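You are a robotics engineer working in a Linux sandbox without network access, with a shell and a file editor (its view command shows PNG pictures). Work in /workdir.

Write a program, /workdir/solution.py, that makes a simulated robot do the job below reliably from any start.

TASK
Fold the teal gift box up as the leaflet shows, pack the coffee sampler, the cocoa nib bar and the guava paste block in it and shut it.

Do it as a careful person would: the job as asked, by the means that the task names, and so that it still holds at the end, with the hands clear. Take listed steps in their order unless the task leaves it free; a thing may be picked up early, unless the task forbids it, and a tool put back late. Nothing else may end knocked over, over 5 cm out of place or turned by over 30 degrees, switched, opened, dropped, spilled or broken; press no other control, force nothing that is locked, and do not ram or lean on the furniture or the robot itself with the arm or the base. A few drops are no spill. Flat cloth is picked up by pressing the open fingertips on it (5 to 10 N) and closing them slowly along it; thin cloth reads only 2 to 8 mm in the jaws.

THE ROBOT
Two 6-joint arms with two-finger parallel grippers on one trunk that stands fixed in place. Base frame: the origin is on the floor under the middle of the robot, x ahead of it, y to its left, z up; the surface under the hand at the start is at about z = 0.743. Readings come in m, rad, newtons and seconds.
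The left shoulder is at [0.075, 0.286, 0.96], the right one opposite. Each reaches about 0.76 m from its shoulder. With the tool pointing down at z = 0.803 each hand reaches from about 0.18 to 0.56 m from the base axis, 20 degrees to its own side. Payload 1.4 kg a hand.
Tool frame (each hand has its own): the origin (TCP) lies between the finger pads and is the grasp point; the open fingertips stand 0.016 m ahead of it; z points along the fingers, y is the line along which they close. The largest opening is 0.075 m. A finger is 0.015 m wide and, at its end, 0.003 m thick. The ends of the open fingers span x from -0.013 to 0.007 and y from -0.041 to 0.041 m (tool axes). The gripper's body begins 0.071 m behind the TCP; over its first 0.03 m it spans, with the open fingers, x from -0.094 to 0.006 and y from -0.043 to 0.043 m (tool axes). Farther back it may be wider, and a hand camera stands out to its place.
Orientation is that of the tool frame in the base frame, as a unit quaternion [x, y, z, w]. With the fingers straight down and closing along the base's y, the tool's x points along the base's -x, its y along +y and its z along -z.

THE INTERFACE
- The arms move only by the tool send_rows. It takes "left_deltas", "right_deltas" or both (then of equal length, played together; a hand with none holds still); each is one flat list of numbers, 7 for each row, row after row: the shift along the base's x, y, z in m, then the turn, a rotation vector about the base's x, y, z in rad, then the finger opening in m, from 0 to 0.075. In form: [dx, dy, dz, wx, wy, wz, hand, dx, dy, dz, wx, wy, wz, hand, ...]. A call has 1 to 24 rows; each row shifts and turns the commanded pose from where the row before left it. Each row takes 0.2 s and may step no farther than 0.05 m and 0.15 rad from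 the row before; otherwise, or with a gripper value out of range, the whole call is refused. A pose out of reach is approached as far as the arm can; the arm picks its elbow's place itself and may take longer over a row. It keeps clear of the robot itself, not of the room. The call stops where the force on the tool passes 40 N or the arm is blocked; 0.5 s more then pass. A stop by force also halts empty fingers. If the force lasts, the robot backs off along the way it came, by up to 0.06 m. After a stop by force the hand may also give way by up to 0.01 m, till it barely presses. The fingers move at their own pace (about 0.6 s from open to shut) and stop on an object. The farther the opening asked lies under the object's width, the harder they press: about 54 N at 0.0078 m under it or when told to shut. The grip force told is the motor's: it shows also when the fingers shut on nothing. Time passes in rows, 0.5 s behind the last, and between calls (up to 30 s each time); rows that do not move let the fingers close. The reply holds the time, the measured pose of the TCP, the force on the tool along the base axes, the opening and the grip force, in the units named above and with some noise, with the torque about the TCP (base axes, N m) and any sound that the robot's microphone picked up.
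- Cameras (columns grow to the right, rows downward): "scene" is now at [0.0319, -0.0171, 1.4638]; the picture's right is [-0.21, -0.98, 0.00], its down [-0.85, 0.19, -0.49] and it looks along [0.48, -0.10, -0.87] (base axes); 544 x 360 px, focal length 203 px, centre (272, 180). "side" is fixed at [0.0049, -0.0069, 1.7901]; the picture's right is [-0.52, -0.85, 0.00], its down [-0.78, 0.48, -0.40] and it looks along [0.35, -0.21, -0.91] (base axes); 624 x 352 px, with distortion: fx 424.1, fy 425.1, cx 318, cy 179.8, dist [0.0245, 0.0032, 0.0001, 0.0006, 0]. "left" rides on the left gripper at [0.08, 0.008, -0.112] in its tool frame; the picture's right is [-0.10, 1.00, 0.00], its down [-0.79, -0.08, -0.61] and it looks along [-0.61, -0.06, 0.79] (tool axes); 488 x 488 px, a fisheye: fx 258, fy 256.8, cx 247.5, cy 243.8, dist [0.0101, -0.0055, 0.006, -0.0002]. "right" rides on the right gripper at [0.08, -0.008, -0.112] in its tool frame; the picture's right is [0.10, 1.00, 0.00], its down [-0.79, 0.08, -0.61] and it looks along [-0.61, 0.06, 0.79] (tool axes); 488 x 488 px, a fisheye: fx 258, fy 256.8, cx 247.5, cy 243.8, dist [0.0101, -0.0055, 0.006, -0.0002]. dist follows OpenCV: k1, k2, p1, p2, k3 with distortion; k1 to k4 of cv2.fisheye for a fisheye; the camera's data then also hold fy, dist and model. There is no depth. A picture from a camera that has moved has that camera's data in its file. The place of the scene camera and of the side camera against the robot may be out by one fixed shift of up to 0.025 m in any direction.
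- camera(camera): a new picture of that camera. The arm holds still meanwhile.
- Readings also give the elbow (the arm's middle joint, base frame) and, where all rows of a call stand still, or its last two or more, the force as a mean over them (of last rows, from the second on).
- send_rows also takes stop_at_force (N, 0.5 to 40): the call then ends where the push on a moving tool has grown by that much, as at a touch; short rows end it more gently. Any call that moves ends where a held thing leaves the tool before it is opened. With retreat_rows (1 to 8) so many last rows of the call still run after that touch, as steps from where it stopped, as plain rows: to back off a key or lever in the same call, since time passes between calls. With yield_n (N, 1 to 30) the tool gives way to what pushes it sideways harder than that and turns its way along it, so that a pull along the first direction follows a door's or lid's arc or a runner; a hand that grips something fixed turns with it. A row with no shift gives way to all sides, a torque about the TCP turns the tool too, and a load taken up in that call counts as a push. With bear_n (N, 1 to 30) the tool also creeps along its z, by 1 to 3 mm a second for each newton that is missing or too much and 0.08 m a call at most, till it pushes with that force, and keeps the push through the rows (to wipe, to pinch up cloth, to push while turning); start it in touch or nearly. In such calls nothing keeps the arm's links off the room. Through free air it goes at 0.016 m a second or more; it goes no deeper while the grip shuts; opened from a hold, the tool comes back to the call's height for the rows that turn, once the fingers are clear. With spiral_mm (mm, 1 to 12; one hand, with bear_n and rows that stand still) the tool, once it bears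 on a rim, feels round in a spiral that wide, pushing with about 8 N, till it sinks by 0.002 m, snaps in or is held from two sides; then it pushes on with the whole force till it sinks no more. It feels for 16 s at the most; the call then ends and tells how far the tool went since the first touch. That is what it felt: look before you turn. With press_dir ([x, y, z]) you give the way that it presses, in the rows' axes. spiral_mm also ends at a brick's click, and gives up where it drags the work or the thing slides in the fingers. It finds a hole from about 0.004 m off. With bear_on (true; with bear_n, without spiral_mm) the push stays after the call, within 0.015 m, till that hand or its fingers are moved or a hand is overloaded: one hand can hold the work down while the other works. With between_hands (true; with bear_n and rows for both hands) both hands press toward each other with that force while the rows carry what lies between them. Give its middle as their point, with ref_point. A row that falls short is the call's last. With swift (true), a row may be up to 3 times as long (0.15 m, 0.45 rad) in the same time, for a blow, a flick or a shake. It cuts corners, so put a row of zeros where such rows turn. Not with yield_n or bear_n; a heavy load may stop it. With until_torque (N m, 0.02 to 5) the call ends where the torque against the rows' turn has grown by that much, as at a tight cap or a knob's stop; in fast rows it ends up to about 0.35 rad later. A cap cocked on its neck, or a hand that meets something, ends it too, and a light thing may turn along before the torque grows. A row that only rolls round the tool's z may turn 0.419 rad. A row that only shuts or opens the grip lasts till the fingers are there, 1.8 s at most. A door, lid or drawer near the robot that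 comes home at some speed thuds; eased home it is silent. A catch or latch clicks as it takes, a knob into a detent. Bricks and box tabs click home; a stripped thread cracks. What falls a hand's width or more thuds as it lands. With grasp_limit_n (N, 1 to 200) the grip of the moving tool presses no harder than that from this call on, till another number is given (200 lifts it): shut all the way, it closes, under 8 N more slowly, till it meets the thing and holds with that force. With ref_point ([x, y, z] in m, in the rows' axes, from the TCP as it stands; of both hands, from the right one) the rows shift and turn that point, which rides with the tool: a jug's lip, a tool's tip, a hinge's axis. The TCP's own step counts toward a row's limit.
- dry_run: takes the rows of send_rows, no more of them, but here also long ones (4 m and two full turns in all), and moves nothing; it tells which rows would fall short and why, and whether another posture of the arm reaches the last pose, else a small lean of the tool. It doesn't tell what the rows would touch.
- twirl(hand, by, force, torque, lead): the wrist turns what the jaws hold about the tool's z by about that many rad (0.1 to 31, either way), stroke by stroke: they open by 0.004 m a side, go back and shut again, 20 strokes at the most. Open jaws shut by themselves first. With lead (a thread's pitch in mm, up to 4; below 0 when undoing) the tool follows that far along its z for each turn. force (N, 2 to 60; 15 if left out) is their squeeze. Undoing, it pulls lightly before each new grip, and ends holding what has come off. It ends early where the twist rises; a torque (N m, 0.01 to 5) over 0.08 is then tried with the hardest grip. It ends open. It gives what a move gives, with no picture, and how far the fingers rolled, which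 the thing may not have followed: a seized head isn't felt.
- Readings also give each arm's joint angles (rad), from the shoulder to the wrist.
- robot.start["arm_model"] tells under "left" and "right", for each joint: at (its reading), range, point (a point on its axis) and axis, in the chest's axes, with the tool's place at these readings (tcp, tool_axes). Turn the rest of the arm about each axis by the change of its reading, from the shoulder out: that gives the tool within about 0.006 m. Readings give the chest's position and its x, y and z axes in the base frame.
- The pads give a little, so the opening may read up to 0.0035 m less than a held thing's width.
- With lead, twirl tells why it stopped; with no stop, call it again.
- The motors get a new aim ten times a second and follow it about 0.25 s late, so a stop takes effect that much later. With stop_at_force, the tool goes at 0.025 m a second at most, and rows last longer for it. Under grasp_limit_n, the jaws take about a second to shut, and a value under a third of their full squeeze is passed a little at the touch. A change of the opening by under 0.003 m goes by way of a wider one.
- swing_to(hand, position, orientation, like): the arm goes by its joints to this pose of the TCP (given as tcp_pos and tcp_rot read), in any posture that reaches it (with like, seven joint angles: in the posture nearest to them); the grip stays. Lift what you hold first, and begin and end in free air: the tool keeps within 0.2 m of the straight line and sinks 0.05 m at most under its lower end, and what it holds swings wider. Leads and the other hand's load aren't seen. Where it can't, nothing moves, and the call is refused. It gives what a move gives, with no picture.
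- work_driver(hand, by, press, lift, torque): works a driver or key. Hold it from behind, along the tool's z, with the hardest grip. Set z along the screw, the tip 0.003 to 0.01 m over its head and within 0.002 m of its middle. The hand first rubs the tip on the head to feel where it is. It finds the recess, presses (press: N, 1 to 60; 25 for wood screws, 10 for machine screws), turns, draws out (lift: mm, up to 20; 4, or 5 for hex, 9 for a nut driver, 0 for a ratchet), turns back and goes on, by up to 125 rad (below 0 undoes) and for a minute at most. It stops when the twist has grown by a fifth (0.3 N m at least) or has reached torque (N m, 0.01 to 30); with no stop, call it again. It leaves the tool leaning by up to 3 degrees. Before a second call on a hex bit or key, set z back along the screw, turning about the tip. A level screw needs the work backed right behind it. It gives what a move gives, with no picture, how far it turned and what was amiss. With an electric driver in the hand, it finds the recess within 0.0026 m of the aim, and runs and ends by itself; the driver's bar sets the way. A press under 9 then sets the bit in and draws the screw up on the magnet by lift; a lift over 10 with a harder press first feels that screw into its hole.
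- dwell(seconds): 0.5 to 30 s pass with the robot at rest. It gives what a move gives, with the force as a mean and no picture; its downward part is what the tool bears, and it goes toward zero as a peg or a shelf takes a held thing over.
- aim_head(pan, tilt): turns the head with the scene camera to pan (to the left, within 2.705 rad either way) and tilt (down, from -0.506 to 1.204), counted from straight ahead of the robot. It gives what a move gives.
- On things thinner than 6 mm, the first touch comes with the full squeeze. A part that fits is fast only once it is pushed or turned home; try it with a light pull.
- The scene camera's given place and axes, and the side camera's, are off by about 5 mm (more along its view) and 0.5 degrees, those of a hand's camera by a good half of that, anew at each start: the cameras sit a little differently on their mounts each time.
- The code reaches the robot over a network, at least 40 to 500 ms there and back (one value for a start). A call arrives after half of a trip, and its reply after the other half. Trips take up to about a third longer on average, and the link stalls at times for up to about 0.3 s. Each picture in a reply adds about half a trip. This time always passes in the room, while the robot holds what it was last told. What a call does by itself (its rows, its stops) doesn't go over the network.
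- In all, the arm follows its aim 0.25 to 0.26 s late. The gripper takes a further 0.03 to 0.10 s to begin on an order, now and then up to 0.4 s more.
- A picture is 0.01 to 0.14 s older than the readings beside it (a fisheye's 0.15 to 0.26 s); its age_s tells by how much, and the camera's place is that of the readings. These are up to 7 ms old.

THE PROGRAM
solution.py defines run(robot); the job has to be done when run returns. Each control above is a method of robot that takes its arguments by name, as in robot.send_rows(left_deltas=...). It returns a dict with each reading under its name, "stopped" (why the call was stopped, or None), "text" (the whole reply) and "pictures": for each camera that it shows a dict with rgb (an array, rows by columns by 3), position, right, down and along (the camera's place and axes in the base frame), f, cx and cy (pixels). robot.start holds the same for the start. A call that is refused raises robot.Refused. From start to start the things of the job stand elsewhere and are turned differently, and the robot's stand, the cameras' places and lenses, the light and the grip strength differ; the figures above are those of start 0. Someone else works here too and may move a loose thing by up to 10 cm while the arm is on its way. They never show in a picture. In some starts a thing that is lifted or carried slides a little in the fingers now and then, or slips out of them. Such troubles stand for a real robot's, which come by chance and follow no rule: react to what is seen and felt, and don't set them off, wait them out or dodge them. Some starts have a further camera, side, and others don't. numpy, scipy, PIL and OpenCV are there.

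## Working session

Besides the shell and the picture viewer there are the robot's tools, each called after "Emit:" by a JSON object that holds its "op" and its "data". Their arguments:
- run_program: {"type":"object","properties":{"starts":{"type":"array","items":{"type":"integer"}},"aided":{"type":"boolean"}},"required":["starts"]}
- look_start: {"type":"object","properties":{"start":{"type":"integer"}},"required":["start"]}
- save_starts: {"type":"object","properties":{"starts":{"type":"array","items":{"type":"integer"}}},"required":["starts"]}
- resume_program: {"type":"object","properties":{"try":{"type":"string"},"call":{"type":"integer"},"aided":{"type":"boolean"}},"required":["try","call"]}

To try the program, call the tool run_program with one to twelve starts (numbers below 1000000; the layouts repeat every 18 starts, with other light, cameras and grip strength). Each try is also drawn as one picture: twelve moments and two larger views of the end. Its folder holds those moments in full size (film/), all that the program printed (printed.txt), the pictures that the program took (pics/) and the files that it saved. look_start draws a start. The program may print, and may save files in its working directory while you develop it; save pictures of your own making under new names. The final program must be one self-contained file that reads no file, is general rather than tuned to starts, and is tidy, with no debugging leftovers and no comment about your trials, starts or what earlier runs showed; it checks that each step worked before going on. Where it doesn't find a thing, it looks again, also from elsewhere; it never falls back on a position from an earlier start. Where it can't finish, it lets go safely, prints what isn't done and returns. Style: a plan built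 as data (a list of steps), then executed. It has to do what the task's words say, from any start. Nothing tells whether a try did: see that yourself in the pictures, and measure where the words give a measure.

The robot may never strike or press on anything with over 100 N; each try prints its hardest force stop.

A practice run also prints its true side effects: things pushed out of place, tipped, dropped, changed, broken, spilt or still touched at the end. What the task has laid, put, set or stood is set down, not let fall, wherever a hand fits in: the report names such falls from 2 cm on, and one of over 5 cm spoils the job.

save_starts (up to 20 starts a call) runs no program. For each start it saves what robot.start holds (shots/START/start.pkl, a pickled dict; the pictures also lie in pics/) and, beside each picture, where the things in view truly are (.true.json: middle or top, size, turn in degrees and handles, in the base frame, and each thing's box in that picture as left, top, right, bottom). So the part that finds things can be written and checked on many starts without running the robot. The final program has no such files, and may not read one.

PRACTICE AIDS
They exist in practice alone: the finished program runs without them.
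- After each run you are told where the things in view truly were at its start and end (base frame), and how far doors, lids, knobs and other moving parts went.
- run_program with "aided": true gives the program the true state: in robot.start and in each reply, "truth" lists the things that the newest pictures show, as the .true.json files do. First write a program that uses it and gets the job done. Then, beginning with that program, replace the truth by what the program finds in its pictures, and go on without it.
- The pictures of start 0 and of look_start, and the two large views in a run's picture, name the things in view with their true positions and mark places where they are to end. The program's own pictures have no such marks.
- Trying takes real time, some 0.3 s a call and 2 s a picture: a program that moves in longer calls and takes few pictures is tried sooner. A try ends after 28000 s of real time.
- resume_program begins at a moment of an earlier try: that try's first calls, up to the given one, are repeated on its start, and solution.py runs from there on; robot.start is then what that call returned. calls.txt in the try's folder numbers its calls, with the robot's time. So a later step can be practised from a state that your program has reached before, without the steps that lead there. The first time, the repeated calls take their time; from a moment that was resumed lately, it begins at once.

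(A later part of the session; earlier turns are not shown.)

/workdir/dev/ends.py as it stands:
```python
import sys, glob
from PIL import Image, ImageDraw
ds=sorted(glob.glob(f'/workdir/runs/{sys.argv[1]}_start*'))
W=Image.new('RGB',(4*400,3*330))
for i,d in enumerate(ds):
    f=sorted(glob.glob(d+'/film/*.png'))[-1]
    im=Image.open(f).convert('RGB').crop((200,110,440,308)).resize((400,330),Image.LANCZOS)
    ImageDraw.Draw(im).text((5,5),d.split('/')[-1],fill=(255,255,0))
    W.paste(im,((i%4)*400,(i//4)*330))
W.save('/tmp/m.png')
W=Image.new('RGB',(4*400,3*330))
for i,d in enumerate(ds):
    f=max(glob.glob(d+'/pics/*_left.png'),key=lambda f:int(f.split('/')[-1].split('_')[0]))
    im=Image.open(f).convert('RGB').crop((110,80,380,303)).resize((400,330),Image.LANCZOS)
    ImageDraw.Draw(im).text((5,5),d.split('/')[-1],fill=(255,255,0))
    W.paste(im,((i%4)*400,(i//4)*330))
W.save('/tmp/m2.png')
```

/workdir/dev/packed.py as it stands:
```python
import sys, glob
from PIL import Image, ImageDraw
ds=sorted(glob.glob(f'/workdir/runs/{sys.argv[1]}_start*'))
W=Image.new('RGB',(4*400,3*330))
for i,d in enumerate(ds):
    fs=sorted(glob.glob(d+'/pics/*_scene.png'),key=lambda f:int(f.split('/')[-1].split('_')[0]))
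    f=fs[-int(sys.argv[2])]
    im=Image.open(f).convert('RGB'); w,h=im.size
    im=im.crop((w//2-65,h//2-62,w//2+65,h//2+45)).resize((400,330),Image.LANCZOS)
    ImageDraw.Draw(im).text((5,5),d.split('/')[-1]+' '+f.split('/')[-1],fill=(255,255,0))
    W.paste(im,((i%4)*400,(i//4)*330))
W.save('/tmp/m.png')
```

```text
truly, at the start (base frame, m): teal gift box middle [0.444, 0.065, 0.744], turned -103.0 degrees; coffee sampler middle [0.434, 0.482, 0.753], turned 49.0 degrees; teal gift box inside top [0.448, 0.065, 0.746], turned -103.0 degrees; cocoa nib bar middle [0.66, 0.333, 0.751], turned 67.0 degrees; guava paste block middle [0.334, -0.274, 0.751], turned 5.0 degrees; teal gift box right front ear middle [0.327, -0.034, 0.744], turned to -0.0 degrees (shut 90.0, open 0.0); teal gift box right wall top middle [0.408, -0.097, 0.744], turned to 0.0 degrees (shut 90.0, open 0.0); teal gift box right inner wall middle [0.4, -0.132, 0.744], turned to 0.0 degrees (shut 90.0, open 0.0); teal gift box right outer wall middle [0.416, -0.062, 0.744], turned to 0.0 degrees (shut 90.0, open 0.0); teal gift box front wall middle [0.353, 0.086, 0.744], turned to 0.0 degrees (shut 90.0, open 0.0); teal gift box left front ear middle [0.38, 0.205, 0.744], turned to -0.0 degrees (shut 90.0, open 0.0); teal gift box right back ear middle [0.508, -0.074, 0.744], turned to 0.0 degrees (shut 90.0, open 0.0); teal gift box left wall top middle [0.48, 0.228, 0.744], turned to 0.0 degrees (shut 90.0, open 0.0); teal gift box left inner wall middle [0.488, 0.263, 0.744], turned to 0.0 degrees (shut 90.0, open 0.0); teal gift box left outer wall middle [0.473, 0.193, 0.744], turned to 0.0 degrees (shut 90.0, open 0.0); teal gift box back wall middle [0.536, 0.045, 0.744], turned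 to -0.0 degrees (shut 90.0, open 0.0)
truly, at the end (base frame, m): teal gift box middle [0.379, 0.001, 0.744], turned -91.0 degrees; coffee sampler middle [0.384, 0.05, 0.756], turned 90.0 degrees; teal gift box inside top [0.383, 0.0, 0.746], turned -91.0 degrees; cocoa nib bar middle [0.389, 0.002, 0.754], turned 84.0 degrees; guava paste block middle [0.385, -0.053, 0.754], turned -94.0 degrees; teal gift box left wall top middle [0.38, 0.096, 0.809], turned to 90.9 degrees (shut 90.0, open 0.0); teal gift box right wall top middle [0.377, -0.095, 0.81], turned to 84.4 degrees (shut 90.0, open 0.0); teal gift box left outer wall middle [0.38, 0.099, 0.777], turned to 89.6 degrees (shut 90.0, open 0.0); teal gift box left front ear middle [0.343, 0.096, 0.778], turned to 89.5 degrees (shut 90.0, open 0.0); teal gift box left inner wall middle [0.38, 0.092, 0.777], turned to 88.5 degrees (shut 90.0, open 0.0); teal gift box left lid wing middle [0.38, 0.087, 0.783], turned to 90.4 degrees (shut 90.0, open 0.0); teal gift box right outer wall middle [0.377, -0.098, 0.777], turned to 89.6 degrees (shut 90.0, open 0.0); teal gift box left back ear middle [0.413, 0.095, 0.775], turned to 89.6 degrees (shut 90.0, open 0.0); teal gift box right front ear middle [0.341, -0.094, 0.778], turned to 89.5 degrees (shut 90.0, open 0.0); teal gift box right inner wall middle [0.377, -0.091, 0.778], turned to 94.9 degrees (shut 90.0, open 0.0); teal gift box right lid wing middle [0.378, -0.086, 0.783], turned to 91.0 degrees (shut 90.0, open 0.0)
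truly, parts that move: teal gift box right front ear turns from 90 (shut) to 0 (open) degrees: -0 at the start, -15 to 172 on the way, 89.5 at the end; teal gift box right wall top turns from 90 (shut) to 0 (open) degrees: 0 at the start, -0.3 to 98 on the way, 84.4 at the end; teal gift box right inner wall turns from 90 (shut) to 0 (open) degrees: 0 at the start, -0.4 to 109.7 on the way, 94.9 at the end; teal gift box right outer wall turns from 90 (shut) to 0 (open) degrees: 0 at the start, -0.5 to 90.8 on the way, 89.6 at the end; teal gift box front wall turns from 90 (shut) to 0 (open) degrees: 0 at the start, 0 to 143.4 on the way, 85.4 at the end; teal gift box left front ear turns from 90 (shut) to 0 (open) degrees: -0 at the start, -15 to 171.9 on the way, 89.5 at the end; teal gift box right back ear turns from 90 (shut) to 0 (open) degrees: 0 at the start, -6.7 to 152.5 on the way, 89.6 at the end; teal gift box left wall top turns from 90 (shut) to 0 (open) degrees: 0 at the start, -0.8 to 98.1 on the way, 90.9 at the end
Now: find the things on the table
Now: lay the guava paste block ready
Now: slide the blank in front of the robot
Now: measure the blank
Now: start the left side flap
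Now: start the right side flap
Now: start the right side flap
Now: start the back wall
Now: start the back wall
Now: start the front wall
Now: start the front wall
Now: start the front wall
Now: start the front wall
Now: start the front wall
Now: fold the front wall up
Now: fold the back wall up
Now: fold the left back ear in
Now: fold the right back ear in
Now: fold the left front ear in
Now: fold the right front ear in
Now: crease the left side flap
Now: crease the right side flap
Now: roll the right side wall over the ears
Now: roll the left side wall over the ears
Now: pack the coffee sampler
Now: pack the cocoa nib bar
Now: pack the guava paste block
Now: fold the tuck
Now: start the wings
Now: fold the left wing in
Now: fold the right wing in
Now: shut the lid
The box is folded, packed and shut.

start 2024: the program ran to its end; ended at 1458 s after 782 calls; force stops 0; side effects: none; picture: runs/079_start2024/film.png
truly, at the start (base frame, m): teal gift box middle [0.453, 0.06, 0.744], turned -124.0 degrees; coffee sampler middle [0.321, 0.226, 0.753], turned 84.0 degrees; teal gift box inside top [0.456, 0.057, 0.746], turned -124.0 degrees; cocoa nib bar middle [0.571, 0.402, 0.751], turned -58.0 degrees; guava paste block middle [0.509, -0.345, 0.751], turned 114.0 degrees; teal gift box front wall middle [0.375, 0.111, 0.744], turned to 0.0 degrees (shut 90.0, open 0.0); teal gift box left front ear middle [0.444, 0.213, 0.744], turned to -0.0 degrees (shut 90.0, open 0.0); teal gift box right front ear middle [0.308, 0.009, 0.744], turned to -0.0 degrees (shut 90.0, open 0.0); teal gift box right inner wall middle [0.341, -0.109, 0.744], turned to 0.0 degrees (shut 90.0, open 0.0); teal gift box right wall top middle [0.361, -0.079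, 0.744], turned to 0.0 degrees (shut 90.0, open 0.0); teal gift box right outer wall middle [0.381, -0.05, 0.744], turned to 0.0 degrees (shut 90.0, open 0.0); teal gift box left outer wall middle [0.526, 0.169, 0.744], turned to 0.0 degrees (shut 90.0, open 0.0); teal gift box left wall top middle [0.545, 0.199, 0.744], turned to 0.0 degrees (shut 90.0, open 0.0); teal gift box left inner wall middle [0.565, 0.228, 0.744], turned to 0.0 degrees (shut 90.0, open 0.0); teal gift box right back ear middle [0.463, -0.094, 0.744], turned to 0.0 degrees (shut 90.0, open 0.0); teal gift box back wall middle [0.532, 0.008, 0.744], turned to -0.0 degrees (shut 90.0, open 0.0)
truly, at the end (base frame, m): teal gift box middle [0.385, 0.008, 0.744], turned -88.0 degrees; coffee sampler middle [0.394, 0.06, 0.756], turned 92.0 degrees; teal gift box inside top [0.389, 0.008, 0.746], turned -88.0 degrees; cocoa nib bar middle [0.395, 0.008, 0.754], turned -92.0 degrees; guava paste block middle [0.388, -0.048, 0.754], turned 88.0 degrees; teal gift box left wall top middle [0.383, 0.103, 0.809], turned to 90.8 degrees (shut 90.0, open 0.0); teal gift box right wall top middle [0.388, -0.087, 0.81], turned to 83.0 degrees (shut 90.0, open 0.0); teal gift box left outer wall middle [0.383, 0.106, 0.777], turned to 89.6 degrees (shut 90.0, open 0.0); teal gift box left front ear middle [0.348, 0.102, 0.777], turned to 89.6 degrees (shut 90.0, open 0.0); teal gift box left inner wall middle [0.383, 0.099, 0.777], turned to 88.6 degrees (shut 90.0, open 0.0); teal gift box left lid wing middle [0.383, 0.095, 0.783], turned to 89.5 degrees (shut 90.0, open 0.0); teal gift box left back ear middle [0.416, 0.104, 0.775], turned to 89.6 degrees (shut 90.0, open 0.0); teal gift box right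 outer wall middle [0.388, -0.091, 0.777], turned to 89.6 degrees (shut 90.0, open 0.0); teal gift box right inner wall middle [0.388, -0.084, 0.778], turned to 96.3 degrees (shut 90.0, open 0.0); teal gift box right lid wing middle [0.388, -0.08, 0.783], turned to 89.1 degrees (shut 90.0, open 0.0); teal gift box right back ear middle [0.421, -0.086, 0.775], turned to 89.6 degrees (shut 90.0, open 0.0)
truly, parts that move: teal gift box front wall turns from 90 (shut) to 0 (open) degrees: 0 at the start, 0 to 143.9 on the way, 87.7 at the end; teal gift box left front ear turns from 90 (shut) to 0 (open) degrees: -0 at the start, -16.8 to 170.3 on the way, 89.6 at the end; teal gift box right front ear turns from 90 (shut) to 0 (open) degrees: -0 at the start, -16.8 to 169.2 on the way, 89.6 at the end; teal gift box right inner wall turns from 90 (shut) to 0 (open) degrees: 0 at the start, 0 to 110 on the way, 96.3 at the end; teal gift box right wall top turns from 90 (shut) to 0 (open) degrees: 0 at the start, -1 to 94.6 on the way, 83 at the end; teal gift box right outer wall turns from 90 (shut) to 0 (open) degrees: 0 at the start, -0.6 to 90.7 on the way, 89.6 at the end; teal gift box left outer wall turns from 90 (shut) to 0 (open) degrees: 0 at the start, -0.1 to 90.5 on the way, 89.6 at the end; teal gift box left wall top turns from 90 (shut) to 0 (open) degrees: 0 at the start, -1.1 to 97.8 on the way, 90.8 at the end
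Now: find the things on the table
Now: lay the coffee sampler ready
Now: slide the blank in front of the robot
Now: slide the blank in front of the robot
Now: measure the blank
Now: start the left side flap
Now: start the left side flap
Now: start the right side flap
Now: start the right side flap
Now: start the back wall
Now: start the back wall
Now: start the front wall
Now: start the front wall
Now: start the front wall
Now: start the front wall
Now: fold the front wall up
Now: fold the back wall up
Now: fold the left back ear in
Now: fold the right back ear in
Now: fold the left front ear in
Now: fold the right front ear in
Now: crease the left side flap
Now: crease the right side flap
Now: roll the right side wall over the ears
Now: roll the left side wall over the ears
Now: pack the coffee sampler
Now: pack the cocoa nib bar
Now: pack the guava paste block
Now: fold the tuck
Now: start the wings
Now: fold the left wing in
Now: fold the right wing in
Now: shut the lid
The box is folded, packed and shut.

start 2025: the program ran to its end; ended at 1654 s after 779 calls; force stops 0; side effects: none; picture: runs/079_start2025/film.png
truly, at the start (base frame, m): teal gift box middle [0.366, -0.004, 0.744], turned -89.0 degrees; coffee sampler middle [0.4, 0.327, 0.753], turned 143.0 degrees; teal gift box inside top [0.37, -0.004, 0.746], turned -89.0 degrees; cocoa nib bar middle [0.624, 0.332, 0.751], turned 88.0 degrees; guava paste block middle [0.538, -0.268, 0.751], turned -2.0 degrees; teal gift box left inner wall middle [0.363, 0.198, 0.744], turned to 0.0 degrees (shut 90.0, open 0.0); teal gift box left wall top middle [0.364, 0.163, 0.744], turned to 0.0 degrees (shut 90.0, open 0.0); teal gift box right front ear middle [0.276, -0.128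, 0.744], turned to -0.0 degrees (shut 90.0, open 0.0); teal gift box right outer wall middle [0.369, -0.135, 0.744], turned to 0.0 degrees (shut 90.0, open 0.0); teal gift box left outer wall middle [0.364, 0.127, 0.744], turned to 0.0 degrees (shut 90.0, open 0.0); teal gift box front wall middle [0.273, -0.006, 0.744], turned to 0.0 degrees (shut 90.0, open 0.0); teal gift box right wall top middle [0.369, -0.171, 0.744], turned to 0.0 degrees (shut 90.0, open 0.0); teal gift box left front ear middle [0.272, 0.117, 0.744], turned to -0.0 degrees (shut 90.0, open 0.0); teal gift box right inner wall middle [0.37, -0.206, 0.744], turned to 0.0 degrees (shut 90.0, open 0.0); teal gift box right back ear middle [0.461, -0.125, 0.744], turned to 0.0 degrees (shut 90.0, open 0.0); teal gift box left back ear middle [0.457, 0.12, 0.744], turned to 0.0 degrees (shut 90.0, open 0.0)
truly, at the end (base frame, m): teal gift box middle [0.377, 0.01, 0.744], turned -88.0 degrees; coffee sampler middle [0.375, 0.061, 0.756], turned 94.0 degrees; teal gift box inside top [0.381, 0.01, 0.746], turned -88.0 degrees; guava paste block middle [0.384, -0.046, 0.754], turned -90.0 degrees; teal gift box left wall top middle [0.374, 0.105, 0.809], turned to 90.8 degrees (shut 90.0, open 0.0); teal gift box left outer wall middle [0.374, 0.108, 0.777], turned to 89.6 degrees (shut 90.0, open 0.0); teal gift box right wall top middle [0.381, -0.085, 0.81], turned to 88.8 degrees (shut 90.0, open 0.0); teal gift box left front ear middle [0.338, 0.104, 0.777], turned to 89.5 degrees (shut 90.0, open 0.0); teal gift box left lid wing middle [0.373, 0.097, 0.787], turned to 89.1 degrees (shut 90.0, open 0.0); teal gift box left inner wall middle [0.374, 0.101, 0.777], turned to 88.6 degrees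 (shut 90.0, open 0.0); teal gift box left back ear middle [0.407, 0.106, 0.775], turned to 89.6 degrees (shut 90.0, open 0.0); teal gift box right outer wall middle [0.381, -0.089, 0.777], turned to 89.6 degrees (shut 90.0, open 0.0); teal gift box right front ear middle [0.345, -0.087, 0.777], turned to 89.5 degrees (shut 90.0, open 0.0); teal gift box right lid wing middle [0.38, -0.077, 0.787], turned to 89.4 degrees (shut 90.0, open 0.0); teal gift box right inner wall middle [0.381, -0.082, 0.778], turned to 90.6 degrees (shut 90.0, open 0.0); teal gift box lid middle [0.378, 0.01, 0.811], turned to 87.7 degrees (shut 90.0, open 0.0)
truly, parts that move: teal gift box left inner wall turns from 90 (shut) to 0 (open) degrees: 0 at the start, -0.1 to 109.9 on the way, 88.6 at the end; teal gift box left wall top turns from 90 (shut) to 0 (open) degrees: 0 at the start, -1.1 to 91.9 on the way, 90.8 at the end; teal gift box right front ear turns from 90 (shut) to 0 (open) degrees: -0 at the start, -15 to 171.4 on the way, 89.5 at the end; teal gift box right outer wall turns from 90 (shut) to 0 (open) degrees: 0 at the start, -6.7 to 91.5 on the way, 89.6 at the end; teal gift box left outer wall turns from 90 (shut) to 0 (open) degrees: 0 at the start, -0.1 to 90.5 on the way, 89.6 at the end; teal gift box front wall turns from 90 (shut) to 0 (open) degrees: 0 at the start, 0 to 143.4 on the way, 86.6 at the end; teal gift box right wall top turns from 90 (shut) to 0 (open) degrees: 0 at the start, -1.4 to 89.7 on the way, 88.8 at the end; teal gift box left front ear turns from 90 (shut) to 0 (open) degrees: -0 at the start, -15 to 169.2 on the way, 89.5 at the end
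Now: find the things on the table
Now: lay the coffee sampler ready
Now: lay the guava paste block ready
Now: measure the blank
Now: start the left side flap
Now: start the left side flap
Now: start the left side flap
Now: start the right side flap
Now: start the back wall
Now: start the back wall
Now: start the front wall
Now: start the front wall
Now: start the front wall
Now: start the front wall
Now: fold the front wall up
Now: fold the back wall up
Now: fold the left back ear in
Now: fold the right back ear in
Now: fold the left front ear in
Now: fold the right front ear in
Now: crease the left side flap
Now: crease the right side flap
Now: roll the right side wall over the ears
Now: roll the left side wall over the ears
Now: pack the coffee sampler
Now: pack the cocoa nib bar
Now: pack the guava paste block
Now: fold the tuck
Now: start the wings
Now: fold the left wing in
Now: fold the right wing in
Now: shut the lid
The box is folded, packed and shut.

start 2028: the program ran to its end; ended at 1530 s after 819 calls; force stops 0; side effects: none; picture: runs/079_start2028/film.png
truly, at the start (base frame, m): teal gift box middle [0.356, 0.123, 0.744], turned -124.0 degrees; coffee sampler middle [0.235, 0.32, 0.753], turned 31.0 degrees; teal gift box inside top [0.359, 0.121, 0.746], turned -124.0 degrees; cocoa nib bar middle [0.405, 0.344, 0.751], turned -47.0 degrees; guava paste block middle [0.434, -0.264, 0.751], turned 62.0 degrees; teal gift box right wall top middle [0.263, -0.015, 0.744], turned to 0.0 degrees (shut 90.0, open 0.0); teal gift box right inner wall middle [0.244, -0.045, 0.744], turned to 0.0 degrees (shut 90.0, open 0.0); teal gift box right outer wall middle [0.283, 0.014, 0.744], turned to 0.0 degrees (shut 90.0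, open 0.0); teal gift box right back ear middle [0.365, -0.03, 0.744], turned to 0.0 degrees (shut 90.0, open 0.0); teal gift box right front ear middle [0.211, 0.073, 0.744], turned to -0.0 degrees (shut 90.0, open 0.0); teal gift box right lid wing middle [0.45, -0.073, 0.744], turned to 0.0 degrees (shut 90.0, open 0.0); teal gift box left front ear middle [0.347, 0.277, 0.744], turned to -0.0 degrees (shut 90.0, open 0.0); teal gift box back wall middle [0.434, 0.071, 0.744], turned to -0.0 degrees (shut 90.0, open 0.0); teal gift box front wall middle [0.278, 0.175, 0.744], turned to 0.0 degrees (shut 90.0, open 0.0); teal gift box left outer wall middle [0.429, 0.232, 0.744], turned to 0.0 degrees (shut 90.0, open 0.0); teal gift box left wall top middle [0.448, 0.262, 0.744], turned to 0.0 degrees (shut 90.0, open 0.0)
truly, at the end (base frame, m): teal gift box middle [0.38, 0.008, 0.744], turned -87.0 degrees; coffee sampler middle [0.386, 0.061, 0.756], turned 95.0 degrees; cocoa nib bar middle [0.391, 0.012, 0.754], turned -92.0 degrees; guava paste block middle [0.389, -0.043, 0.754], turned 91.0 degrees; teal gift box left wall top middle [0.375, 0.103, 0.809], turned to 91.0 degrees (shut 90.0, open 0.0); teal gift box right wall top middle [0.386, -0.087, 0.81], turned to 90.0 degrees (shut 90.0, open 0.0); teal gift box left outer wall middle [0.375, 0.106, 0.777], turned to 89.6 degrees (shut 90.0, open 0.0); teal gift box left front ear middle [0.34, 0.101, 0.776], turned to 89.5 degrees (shut 90.0, open 0.0); teal gift box left inner wall middle [0.375, 0.099, 0.777], turned to 88.4 degrees (shut 90.0, open 0.0); teal gift box left lid wing middle [0.376, 0.095, 0.783], turned to 90.7 degrees (shut 90.0, open 0.0); teal gift box left back ear middle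 [0.408, 0.105, 0.775], turned to 89.6 degrees (shut 90.0, open 0.0); teal gift box right front ear middle [0.352, -0.089, 0.776], turned to 89.5 degrees (shut 90.0, open 0.0); teal gift box right outer wall middle [0.386, -0.09, 0.777], turned to 89.6 degrees (shut 90.0, open 0.0); teal gift box right inner wall middle [0.386, -0.083, 0.778], turned to 89.4 degrees (shut 90.0, open 0.0); teal gift box right lid wing middle [0.386, -0.078, 0.783], turned to 91.5 degrees (shut 90.0, open 0.0); teal gift box lid middle [0.381, 0.008, 0.807], turned to 91.0 degrees (shut 90.0, open 0.0)
truly, parts that move: teal gift box right wall top turns from 90 (shut) to 0 (open) degrees: 0 at the start, -0.6 to 91.6 on the way, 90 at the end; teal gift box right inner wall turns from 90 (shut) to 0 (open) degrees: 0 at the start, -0.6 to 110.2 on the way, 89.4 at the end; teal gift box right outer wall turns from 90 (shut) to 0 (open) degrees: 0 at the start, -1 to 90.6 on the way, 89.6 at the end; teal gift box right back ear turns from 90 (shut) to 0 (open) degrees: 0 at the start, -2.6 to 153.8 on the way, 89.5 at the end; teal gift box right front ear turns from 90 (shut) to 0 (open) degrees: -0 at the start, -15.8 to 168.6 on the way, 89.5 at the end; teal gift box right lid wing turns from 90 (shut) to 0 (open) degrees: 0 at the start, -1.5 to 155.4 on the way, 91.5 at the end; teal gift box left front ear turns from 90 (shut) to 0 (open) degrees: -0 at the start, -15.8 to 171.6 on the way, 89.5 at the end; teal gift box back wall turns from 90 (shut) to 0 (open) degrees: -0 at the start, -0.1 to 91.2 on the way, 91.2 at the end
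Now: find the things on the table
Now: lay the coffee sampler ready
Now: lay the cocoa nib bar ready
Now: lay the guava paste block ready
Now: slide the blank in front of the robot
Now: slide the blank in front of the robot
Now: measure the blank
Now: start the left side flap
Now: start the right side flap
Now: start the right side flap
Now: start the right side flap
Now: start the back wall
Now: start the back wall
Now: start the back wall
Now: start the back wall
Now: start the front wall
Now: start the front wall
Now: start the front wall
Now: fold the front wall up
Now: fold the back wall up
Now: fold the left back ear in
Now: fold the right back ear in
Now: fold the left front ear in
Now: fold the right front ear in
Now: crease the left side flap
Now: crease the right side flap
Now: roll the right side wall over the ears
Now: roll the left side wall over the ears
Now: pack the coffee sampler
Now: pack the cocoa nib bar
Now: pack the guava paste block
Now: fold the tuck
Now: start the wings
Now: fold the left wing in
Now: fold the right wing in
Now: shut the lid
The box is folded, packed and shut.

start 2030: the program ran to its end; ended at 1830 s after 1039 calls; force stops 0; side effects: none; picture: runs/079_start2030/film.png
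truly, at the start (base frame, m): teal gift box middle [0.488, 0.061, 0.744], turned 73.0 degrees; coffee sampler middle [0.232, 0.424, 0.753], turned 39.0 degrees; teal gift box inside top [0.484, 0.063, 0.746], turned 73.0 degrees; cocoa nib bar middle [0.242, 0.301, 0.751], turned 61.0 degrees; guava paste block middle [0.39, -0.302, 0.751], turned -29.0 degrees; teal gift box left lid wing middle [0.277, 0.009, 0.744], turned to 0.0 degrees (shut 90.0, open 0.0); teal gift box left back ear middle [0.364, -0.029, 0.744], turned to 0.0 degrees (shut 90.0, open 0.0); teal gift box right lid wing middle [0.341, 0.222, 0.744], turned to 0.0 degrees (shut 90.0, open 0.0); teal gift box lid middle [0.309, 0.115, 0.744], turned to -0.0 degrees (shut 90.0, open 0.0); teal gift box left wall top middle [0.44, -0.098, 0.744], turned to 0.0 degrees (shut 90.0, open 0.0); teal gift box back wall middle [0.398, 0.089, 0.744], turned to -0.0 degrees (shut 90.0, open 0.0); teal gift box left outer wall middle [0.45, -0.064, 0.744], turned to 0.0 degrees (shut 90.0, open 0.0); teal gift box left inner wall middle [0.43, -0.132, 0.744], turned to 0.0 degrees (shut 90.0, open 0.0); teal gift box tuck flap middle [0.224, 0.141, 0.744], turned to -0.0 degrees (shut 90.0, open 0.0); teal gift box right back ear middle [0.434, 0.205, 0.744], turned to 0.0 degrees (shut 90.0, open 0.0); teal gift box right outer wall middle [0.526, 0.187, 0.744], turned to 0.0 degrees (shut 90.0, open 0.0)
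truly, at the end (base frame, m): teal gift box middle [0.374, 0.005, 0.744], turned -88.0 degrees; coffee sampler middle [0.383, 0.059, 0.756], turned 91.0 degrees; teal gift box inside top [0.378, 0.006, 0.746], turned -88.0 degrees; cocoa nib bar middle [0.386, 0.01, 0.754], turned 86.0 degrees; guava paste block middle [0.382, -0.046, 0.754], turned -91.0 degrees; teal gift box left wall top middle [0.371, 0.101, 0.809], turned to 90.9 degrees (shut 90.0, open 0.0); teal gift box right wall top middle [0.377, -0.09, 0.81], turned to 88.1 degrees (shut 90.0, open 0.0); teal gift box right outer wall middle [0.377, -0.093, 0.777], turned to 89.6 degrees (shut 90.0, open 0.0); teal gift box left outer wall middle [0.371, 0.104, 0.777], turned to 89.6 degrees (shut 90.0, open 0.0); teal gift box right front ear middle [0.341, -0.091, 0.777], turned to 89.6 degrees (shut 90.0, open 0.0); teal gift box left front ear middle [0.335, 0.099, 0.777], turned to 89.5 degrees (shut 90.0, open 0.0); teal gift box right inner wall middle [0.377, -0.086, 0.778], turned to 91.2 degrees (shut 90.0, open 0.0); teal gift box left inner wall middle [0.371, 0.097, 0.777], turned to 88.5 degrees (shut 90.0, open 0.0); teal gift box right lid wing middle [0.377, -0.082, 0.783], turned to 89.1 degrees (shut 90.0, open 0.0); teal gift box left lid wing middle [0.372, 0.093, 0.783], turned to 89.6 degrees (shut 90.0, open 0.0); teal gift box left back ear middle [0.405, 0.102, 0.775], turned to 89.6 degrees (shut 90.0, open 0.0)
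truly, parts that move: teal gift box left lid wing turns from 90 (shut) to 0 (open) degrees: 0 at the start, -1.8 to 152.9 on the way, 89.6 at the end; teal gift box left back ear turns from 90 (shut) to 0 (open) degrees: 0 at the start, -3 to 150.5 on the way, 89.6 at the end; teal gift box right lid wing turns from 90 (shut) to 0 (open) degrees: 0 at the start, -1.5 to 156.4 on the way, 89.1 at the end; teal gift box lid turns from 90 (shut) to 0 (open) degrees: -0 at the start, -1.4 to 91.1 on the way, 91 at the end; teal gift box left wall top turns from 90 (shut) to 0 (open) degrees: 0 at the start, -1.1 to 97.7 on the way, 90.9 at the end; teal gift box back wall turns from 90 (shut) to 0 (open) degrees: -0 at the start, -0 to 91.2 on the way, 91.2 at the end; teal gift box left outer wall turns from 90 (shut) to 0 (open) degrees: 0 at the start, -0.1 to 90.4 on the way, 89.6 at the end; teal gift box left inner wall turns from 90 (shut) to 0 (open) degrees: 0 at the start, -0.3 to 109.6 on the way, 88.5 at the end
Now: find the things on the table
Now: lay the coffee sampler ready
Now: lay the cocoa nib bar ready
Now: lay the guava paste block ready
Now: slide the blank in front of the robot
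Now: slide the blank in front of the robot
Now: slide the blank in front of the robot
Now: slide the blank in front of the robot
Now: slide the blank in front of the robot
Now: slide the blank in front of the robot
Now: slide the blank in front of the robot
Now: measure the blank
Now: start the left side flap
Now: start the left side flap
Now: start the right side flap
Now: start the right side flap
Now: start the back wall
Now: start the back wall
Now: start the back wall
Now: start the front wall
Now: start the front wall
Now: start the front wall
Now: start the front wall
Now: fold the front wall up
Now: fold the back wall up
Now: fold the left back ear in
Now: fold the right back ear in
Now: fold the left front ear in
Now: fold the right front ear in
Now: crease the left side flap
Now: crease the right side flap
Now: roll the right side wall over the ears
Now: roll the right side wall over the ears
Now: roll the right side wall over the ears
Now: roll the left side wall over the ears
Now: pack the coffee sampler
Now: pack the cocoa nib bar
Now: pack the guava paste block
Now: fold the tuck
Now: start the wings
Now: fold the left wing in
Now: fold the right wing in
Now: shut the lid
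The box is folded, packed and shut.

start 2031: the program ran to its end; ended at 1738 s after 874 calls; force stops 0; side effects: none; picture: runs/079_start2031/film.png
truly, at the start (base frame, m): teal gift box middle [0.304, -0.134, 0.744], turned -95.0 degrees; coffee sampler middle [0.54, 0.139, 0.753], turned 22.0 degrees; teal gift box inside top [0.308, -0.134, 0.746], turned -95.0 degrees; cocoa nib bar middle [0.482, 0.284, 0.751], turned 160.0 degrees; guava paste block middle [0.285, -0.43, 0.751], turned -169.0 degrees; teal gift box right back ear middle [0.386, -0.264, 0.744], turned to 0.0 degrees (shut 90.0, open 0.0); teal gift box right outer wall middle [0.293, -0.265, 0.744], turned to 0.0 degrees (shut 90.0, open 0.0); teal gift box back wall middle [0.398, -0.142, 0.744], turned to -0.0 degrees (shut 90.0, open 0.0); teal gift box right wall top middle [0.29, -0.3, 0.744], turned to 0.0 degrees (shut 90.0, open 0.0); teal gift box right lid wing middle [0.482, -0.26, 0.744], turned to 0.0 degrees (shut 90.0, open 0.0); teal gift box right inner wall middle [0.287, -0.336, 0.744], turned to 0.0 degrees (shut 90.0, open 0.0); teal gift box lid middle [0.49, -0.149, 0.744], turned to -0.0 degrees (shut 90.0, open 0.0); teal gift box right front ear middle [0.202, -0.249, 0.744], turned to -0.0 degrees (shut 90.0, open 0.0); teal gift box front wall middle [0.211, -0.126, 0.744], turned to 0.0 degrees (shut 90.0, open 0.0); teal gift box left back ear middle [0.406, -0.02, 0.744], turned to 0.0 degrees (shut 90.0, open 0.0); teal gift box tuck flap middle [0.578, -0.157, 0.744], turned to -0.0 degrees (shut 90.0, open 0.0)
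truly, at the end (base frame, m): teal gift box middle [0.387, 0.0, 0.744], turned -89.0 degrees; coffee sampler middle [0.39, 0.05, 0.756], turned 91.0 degrees; teal gift box inside top [0.391, 0.0, 0.746], turned -89.0 degrees; cocoa nib bar middle [0.396, 0.001, 0.754], turned 86.0 degrees; guava paste block middle [0.394, -0.054, 0.754], turned -91.0 degrees; teal gift box right wall top middle [0.389, -0.095, 0.81], turned to 86.5 degrees (shut 90.0, open 0.0); teal gift box left wall top middle [0.385, 0.095, 0.81], turned to 90.1 degrees (shut 90.0, open 0.0); teal gift box right outer wall middle [0.389, -0.098, 0.777], turned to 89.6 degrees (shut 90.0, open 0.0); teal gift box left outer wall middle [0.385, 0.099, 0.777], turned to 89.6 degrees (shut 90.0, open 0.0); teal gift box right front ear middle [0.353, -0.096, 0.777], turned to 89.5 degrees (shut 90.0, open 0.0); teal gift box left front ear middle [0.349, 0.095, 0.777], turned to 89.5 degrees (shut 90.0, open 0.0); teal gift box right inner wall middle [0.389, -0.091, 0.778], turned to 92.9 degrees (shut 90.0, open 0.0); teal gift box left inner wall middle [0.385, 0.092, 0.777], turned to 89.3 degrees (shut 90.0, open 0.0); teal gift box left lid wing middle [0.385, 0.088, 0.783], turned to 89.1 degrees (shut 90.0, open 0.0); teal gift box right lid wing middle [0.389, -0.087, 0.783], turned to 90.4 degrees (shut 90.0, open 0.0); teal gift box left back ear middle [0.418, 0.096, 0.775], turned to 89.6 degrees (shut 90.0, open 0.0)
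truly, parts that move: teal gift box right back ear turns from 90 (shut) to 0 (open) degrees: 0 at the start, -6.2 to 154.6 on the way, 89.6 at the end; teal gift box right outer wall turns from 90 (shut) to 0 (open) degrees: 0 at the start, -0.5 to 91.1 on the way, 89.6 at the end; teal gift box back wall turns from 90 (shut) to 0 (open) degrees: -0 at the start, -0 to 91.2 on the way, 91.2 at the end; teal gift box right wall top turns from 90 (shut) to 0 (open) degrees: 0 at the start, -1.2 to 87 on the way, 86.5 at the end; teal gift box right lid wing turns from 90 (shut) to 0 (open) degrees: 0 at the start, -7.1 to 153.7 on the way, 90.4 at the end; teal gift box right inner wall turns from 90 (shut) to 0 (open) degrees: 0 at the start, -0.3 to 109.6 on the way, 92.9 at the end; teal gift box lid turns from 90 (shut) to 0 (open) degrees: -0 at the start, -1.2 to 91.1 on the way, 91 at the end; teal gift box right front ear turns from 90 (shut) to 0 (open) degrees: -0 at the start, -16.6 to 171.9 on the way, 89.5 at the end
Now: find the things on the table
Now: lay the coffee sampler ready
Now: lay the cocoa nib bar ready
Now: lay the guava paste block ready
Now: slide the blank in front of the robot
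Now: slide the blank in front of the robot
Now: measure the blank
Now: start the left side flap
Now: start the left side flap
Now: start the right side flap
Now: start the right side flap
Now: start the back wall
Now: start the back wall
Now: start the back wall
Now: start the back wall
Now: start the back wall
Now: start the front wall
Now: start the front wall
Now: start the front wall
Now: start the front wall
Now: fold the front wall up
Now: fold the back wall up
Now: fold the left back ear in
Now: fold the right back ear in
Now: fold the left front ear in
Now: fold the right front ear in
Now: crease the left side flap
Now: crease the right side flap
Now: roll the right side wall over the ears
Now: roll the left side wall over the ears
Now: pack the coffee sampler
Now: pack the cocoa nib bar
Now: pack the guava paste block
Now: fold the tuck
Now: start the wings
Now: fold the left wing in
Now: fold the right wing in
Now: shut the lid
The box is folded, packed and shut.

start 2032: the program ran to its end; ended at 1522 s after 784 calls; force stops 0; side effects: none; picture: runs/079_start2032/film.png
truly, at the start (base frame, m): teal gift box middle [0.42, -0.015, 0.744], turned -81.0 degrees; coffee sampler middle [0.477, 0.285, 0.753], turned -10.0 degrees; teal gift box inside top [0.424, -0.015, 0.746], turned -81.0 degrees; cocoa nib bar middle [0.613, 0.272, 0.751], turned -118.0 degrees; guava paste block middle [0.608, -0.264, 0.751], turned -167.0 degrees; teal gift box right inner wall middle [0.452, -0.215, 0.744], turned to 0.0 degrees (shut 90.0, open 0.0); teal gift box right front ear middle [0.348, -0.151, 0.744], turned to -0.0 degrees (shut 90.0, open 0.0); teal gift box right wall top middle [0.447, -0.18, 0.744], turned to 0.0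 degrees (shut 90.0, open 0.0); teal gift box right outer wall middle [0.441, -0.144, 0.744], turned to 0.0 degrees (shut 90.0, open 0.0); teal gift box left inner wall middle [0.388, 0.184, 0.744], turned to 0.0 degrees (shut 90.0, open 0.0)
truly, at the end (base frame, m): teal gift box middle [0.374, 0.003, 0.744], turned -89.0 degrees; coffee sampler middle [0.382, 0.052, 0.756], turned -89.0 degrees; teal gift box inside top [0.378, 0.004, 0.746], turned -89.0 degrees; cocoa nib bar middle [0.382, 0.005, 0.754], turned -95.0 degrees; guava paste block middle [0.38, -0.05, 0.754], turned -93.0 degrees; teal gift box left wall top middle [0.372, 0.099, 0.809], turned to 90.9 degrees (shut 90.0, open 0.0); teal gift box right wall top middle [0.377, -0.092, 0.809], turned to 91.6 degrees (shut 90.0, open 0.0); teal gift box left outer wall middle [0.372, 0.102, 0.777], turned to 89.6 degrees (shut 90.0, open 0.0); teal gift box left front ear middle [0.335, 0.098, 0.778], turned to 89.6 degrees (shut 90.0, open 0.0); teal gift box left inner wall middle [0.372, 0.095, 0.777], turned to 88.5 degrees (shut 90.0, open 0.0); teal gift box left lid wing middle [0.373, 0.09, 0.783], turned to 91.0 degrees (shut 90.0, open 0.0); teal gift box right outer wall middle [0.377, -0.095, 0.777], turned to 89.6 degrees (shut 90.0, open 0.0); teal gift box left back ear middle [0.405, 0.099, 0.775], turned to 89.6 degrees (shut 90.0, open 0.0); teal gift box right front ear middle [0.34, -0.093, 0.778], turned to 89.5 degrees (shut 90.0, open 0.0); teal gift box right inner wall middle [0.377, -0.088, 0.777], turned to 87.8 degrees (shut 90.0, open 0.0); teal gift box right lid wing middle [0.377, -0.083, 0.783], turned to 90.6 degrees (shut 90.0, open 0.0)
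truly, parts that move: teal gift box right inner wall turns from 90 (shut) to 0 (open) degrees: 0 at the start, 0 to 110.3 on the way, 87.8 at the end; teal gift box right front ear turns from 90 (shut) to 0 (open) degrees: -0 at the start, -23 to 169.1 on the way, 89.5 at the end; teal gift box right wall top turns from 90 (shut) to 0 (open) degrees: 0 at the start, -0.6 to 97.7 on the way, 91.6 at the end; teal gift box right outer wall turns from 90 (shut) to 0 (open) degrees: 0 at the start, -7.4 to 90.8 on the way, 89.6 at the end; teal gift box left inner wall turns from 90 (shut) to 0 (open) degrees: 0 at the start, -0.2 to 107.5 on the way, 88.5 at the end; teal gift box left wall top turns from 90 (shut) to 0 (open) degrees: 0 at the start, -0.3 to 98 on the way, 90.9 at the end; teal gift box left front ear turns from 90 (shut) to 0 (open) degrees: -0 at the start, -23 to 171.8 on the way, 89.6 at the end; teal gift box left outer wall turns from 90 (shut) to 0 (open) degrees: 0 at the start, -0.1 to 90.4 on the way, 89.6 at the end
Now: find the things on the table
Now: lay the coffee sampler ready
Now: lay the guava paste block ready
Now: slide the blank in front of the robot
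Now: measure the blank
Now: start the left side flap
Now: start the left side flap
Now: start the right side flap
Now: start the right side flap
Now: start the back wall
Now: start the back wall
Now: start the front wall
Now: start the front wall
Now: start the front wall
Now: start the front wall
Now: fold the front wall up
Now: fold the back wall up
Now: fold the left back ear in
Now: fold the right back ear in
Now: fold the left front ear in
Now: fold the right front ear in
Now: crease the left side flap
Now: crease the right side flap
Now: roll the right side wall over the ears
Now: roll the left side wall over the ears
Now: pack the coffee sampler
Now: pack the cocoa nib bar
Now: pack the guava paste block
Now: fold the tuck
Now: start the wings
Now: fold the left wing in
Now: fold the right wing in
Now: shut the lid
The box is folded, packed and shut.

start 2033: the program ran to its end; ended at 1598 s after 845 calls; force stops 0; side effects: none; picture: runs/079_start2033/film.png
truly, at the start (base frame, m): teal gift box middle [0.423, -0.043, 0.744], turned -76.0 degrees; coffee sampler middle [0.352, 0.271, 0.753], turned 16.0 degrees; teal gift box inside top [0.427, -0.042, 0.746], turned -76.0 degrees; cocoa nib bar middle [0.508, 0.315, 0.751], turned -70.0 degrees; guava paste block middle [0.431, -0.333, 0.751], turned 58.0 degrees; teal gift box right front ear middle [0.362, -0.184, 0.744], turned to -0.0 degrees (shut 90.0, open 0.0); teal gift box right outer wall middle [0.454, -0.17, 0.744], turned to 0.0 degrees (shut 90.0, open 0.0); teal gift box front wall middle [0.332, -0.066, 0.744], turned to 0.0 degrees (shut 90.0, open 0.0); teal gift box right wall top middle [0.463, -0.205, 0.744], turned to 0.0 degrees (shut 90.0,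 open 0.0); teal gift box right inner wall middle [0.472, -0.239, 0.744], turned to 0.0 degrees (shut 90.0, open 0.0); teal gift box right back ear middle [0.542, -0.139, 0.744], turned to 0.0 degrees (shut 90.0, open 0.0); teal gift box left front ear middle [0.303, 0.053, 0.744], turned to -0.0 degrees (shut 90.0, open 0.0); teal gift box back wall middle [0.514, -0.02, 0.744], turned to -0.0 degrees (shut 90.0, open 0.0); teal gift box left wall top middle [0.382, 0.119, 0.744], turned to 0.0 degrees (shut 90.0, open 0.0); teal gift box left inner wall middle [0.374, 0.153, 0.744], turned to 0.0 degrees (shut 90.0, open 0.0); teal gift box left outer wall middle [0.391, 0.084, 0.744], turned to 0.0 degrees (shut 90.0, open 0.0)
truly, at the end (base frame, m): teal gift box middle [0.374, 0.008, 0.744], turned -89.0 degrees; coffee sampler middle [0.38, 0.06, 0.756], turned -88.0 degrees; cocoa nib bar middle [0.377, 0.009, 0.754], turned -95.0 degrees; guava paste block middle [0.382, -0.047, 0.754], turned 87.0 degrees; teal gift box left wall top middle [0.373, 0.103, 0.81], turned to 90.3 degrees (shut 90.0, open 0.0); teal gift box right wall top middle [0.375, -0.087, 0.81], turned to 81.5 degrees (shut 90.0, open 0.0); teal gift box left outer wall middle [0.373, 0.107, 0.777], turned to 89.6 degrees (shut 90.0, open 0.0); teal gift box left front ear middle [0.337, 0.103, 0.777], turned to 89.5 degrees (shut 90.0, open 0.0); teal gift box left inner wall middle [0.373, 0.099, 0.777], turned to 89.1 degrees (shut 90.0, open 0.0); teal gift box left lid wing middle [0.373, 0.095, 0.783], turned to 90.2 degrees (shut 90.0, open 0.0); teal gift box right outer wall middle [0.375, -0.09, 0.777], turned to 89.6 degrees (shut 90.0, open 0.0); teal gift box left back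 ear middle [0.406, 0.103, 0.775], turned to 89.6 degrees (shut 90.0, open 0.0); teal gift box right front ear middle [0.339, -0.088, 0.777], turned to 89.6 degrees (shut 90.0, open 0.0); teal gift box right inner wall middle [0.375, -0.083, 0.779], turned to 97.8 degrees (shut 90.0, open 0.0); teal gift box right lid wing middle [0.375, -0.078, 0.783], turned to 91.2 degrees (shut 90.0, open 0.0); teal gift box right back ear middle [0.408, -0.087, 0.775], turned to 89.6 degrees (shut 90.0, open 0.0)
truly, parts that move: teal gift box right front ear turns from 90 (shut) to 0 (open) degrees: -0 at the start, -16.6 to 172 on the way, 89.6 at the end; teal gift box right outer wall turns from 90 (shut) to 0 (open) degrees: 0 at the start, -0.7 to 90.5 on the way, 89.6 at the end; teal gift box front wall turns from 90 (shut) to 0 (open) degrees: 0 at the start, 0 to 143.8 on the way, 86.3 at the end; teal gift box right wall top turns from 90 (shut) to 0 (open) degrees: 0 at the start, -1.3 to 97.5 on the way, 81.5 at the end; teal gift box right inner wall turns from 90 (shut) to 0 (open) degrees: 0 at the start, -0.3 to 109.2 on the way, 97.8 at the end; teal gift box right back ear turns from 90 (shut) to 0 (open) degrees: 0 at the start, -2.6 to 151.4 on the way, 89.6 at the end; teal gift box left front ear turns from 90 (shut) to 0 (open) degrees: -0 at the start, -16.6 to 163.8 on the way, 89.5 at the end; teal gift box back wall turns from 90 (shut) to 0 (open) degrees: -0 at the start, -0 to 91.2 on the way, 91.1 at the end
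Now: find the things on the table
Now: lay the coffee sampler ready
  trouble: the hand missed the coffee sampler
Now: lay the coffee sampler ready
Now: lay the cocoa nib bar ready
Now: lay the guava paste block ready
Now: slide the blank in front of the robot
Now: measure the blank
Now: start the left side flap
Now: start the right side flap
Now: start the right side flap
Now: start the back wall
Now: start the back wall
Now: start the front wall
Now: start the front wall
Now: start the front wall
Now: fold the front wall up
Now: fold the back wall up
Now: fold the left back ear in
Now: fold the right back ear in
Now: fold the left front ear in
Now: fold the right front ear in
Now: crease the left side flap
Now: crease the right side flap
Now: roll the right side wall over the ears
Now: roll the left side wall over the ears
Now: pack the coffee sampler
Now: pack the cocoa nib bar
  trouble: stopped in row 3 (left hand): the held thing left the tool; the commanded pose is now the measured one
Now: pack the cocoa nib bar
Now: pack the guava paste block
Now: fold the tuck
Now: start the wings
Now: fold the left wing in
Now: fold the right wing in
Now: shut the lid
The box is folded, packed and shut.
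```

```bash
cd /workdir; cmp solution.py runs/079_start2016/solution.py && echo "solution.py is the build just run"; python3 dev/packed.py 079 3; cp /tmp/m.png /tmp/m3.png; python3 dev/ends.py 079; sed -n '/^def shut/,$p' src/d3_lid.py; grep -n "def is_shut" -A8 src/*.py; grep -n "def lid_tilt" -A6 src/*.py; tail -12 runs/079_start2021/calls.txt
```

```text
solution.py is the build just run
def shut(job):
    """The right hand brings the tuck in; the left takes the lid over and presses it home."""
    def at(tilt, press=0, up=0, lean=42):
        Y, Z = on_lid(job, 'lid', 218, tilt)
        return job.way('left', 44 + max(up - 20, 0), Y, Z + 4 + up, lean=lean, roll=90, push=(0, 0, -press))

    nipping = lid_tilt(job) < 64
    if nipping:
        job.hover(['left'], 165, -10, 170, lean=25, roll=80)
        lower_lid(job, 'right')
        job.glance('left')
    now = np.clip(lid_tilt(job), 55, 85)
    job.sight.expect({'lid': 90, 'tuck': 91, 'back': 90})
    job.go('left', at(now, 0, 60), at(now, 0, 20))
    job.arms.settle('left', within=3)
    job.go('left', at(now), at(max(now, 70), 4), *[at(max(now, 74), 7)] * 2, step=8)
    rep(job, 'landed', 'left')  #D
    if nipping:
        loose = drawn_back(job.arms.way['right'], 0)._replace(grip=62)
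        job.arms.trim['right'] *= 0.5
        job.arms.move({'right': [loose] * 3, 'left': [at(77, 8)]})
        rep(job, 'loose', 'left')  #D
        job.go('right', drawn_back(loose, 75), job.way('right', 190, -60, 170, lean=35, roll=90, nod=15, gap=62), step=15)
        rep(job, 'gone', 'left')  #D
    job.go('left', at(84, 10, 0, 30), at(90, 12, 0, 20), at(90, 16, 0, 20), step=8)
    rep(job, 'pressed', 'left')  #D
    job.arms.wait(10)
    job.go('left', at(90, 0, 4, 20), at(90, 0, 70, 20), step=15)


def is_shut(job):
    return lid_tilt(job) > 85 and job.sight.folds['tuck'] > 62
src/d3_lid.py:181:def is_shut(job):
src/d3_lid.py-182-    return lid_tilt(job) > 85 and job.sight.folds['tuck'] > 62
src/d3_lid.py:114:def lid_tilt(job):
src/d3_lid.py-115-    """How far the lid leans forward from upright."""
src/d3_lid.py-116-    return job.sight.folds['lid'] + job.sight.folds['back'] - 90
src/d3_lid.py-117-
src/d3_lid.py-118-
src/d3_lid.py-119-def on_lid(job, panel, spot, tilt, tuck=0):
src/d3_lid.py-120-    """The Y and Z of a spot on the outer face of the lid or the tuck."""
516 1117.2 s send_rows
517 1118.9 s send_rows
518 1119.9 s send_rows
519 1121.1 s send_rows
520 1122.2 s send_rows
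521 1123.2 s send_rows
522 1124.6 s send_rows
523 1127.0 s send_rows
524 1130.2 s send_rows
525 1131.3 s swing_to
526 1134.5 s send_rows
527 1135.5 s swing_to
```

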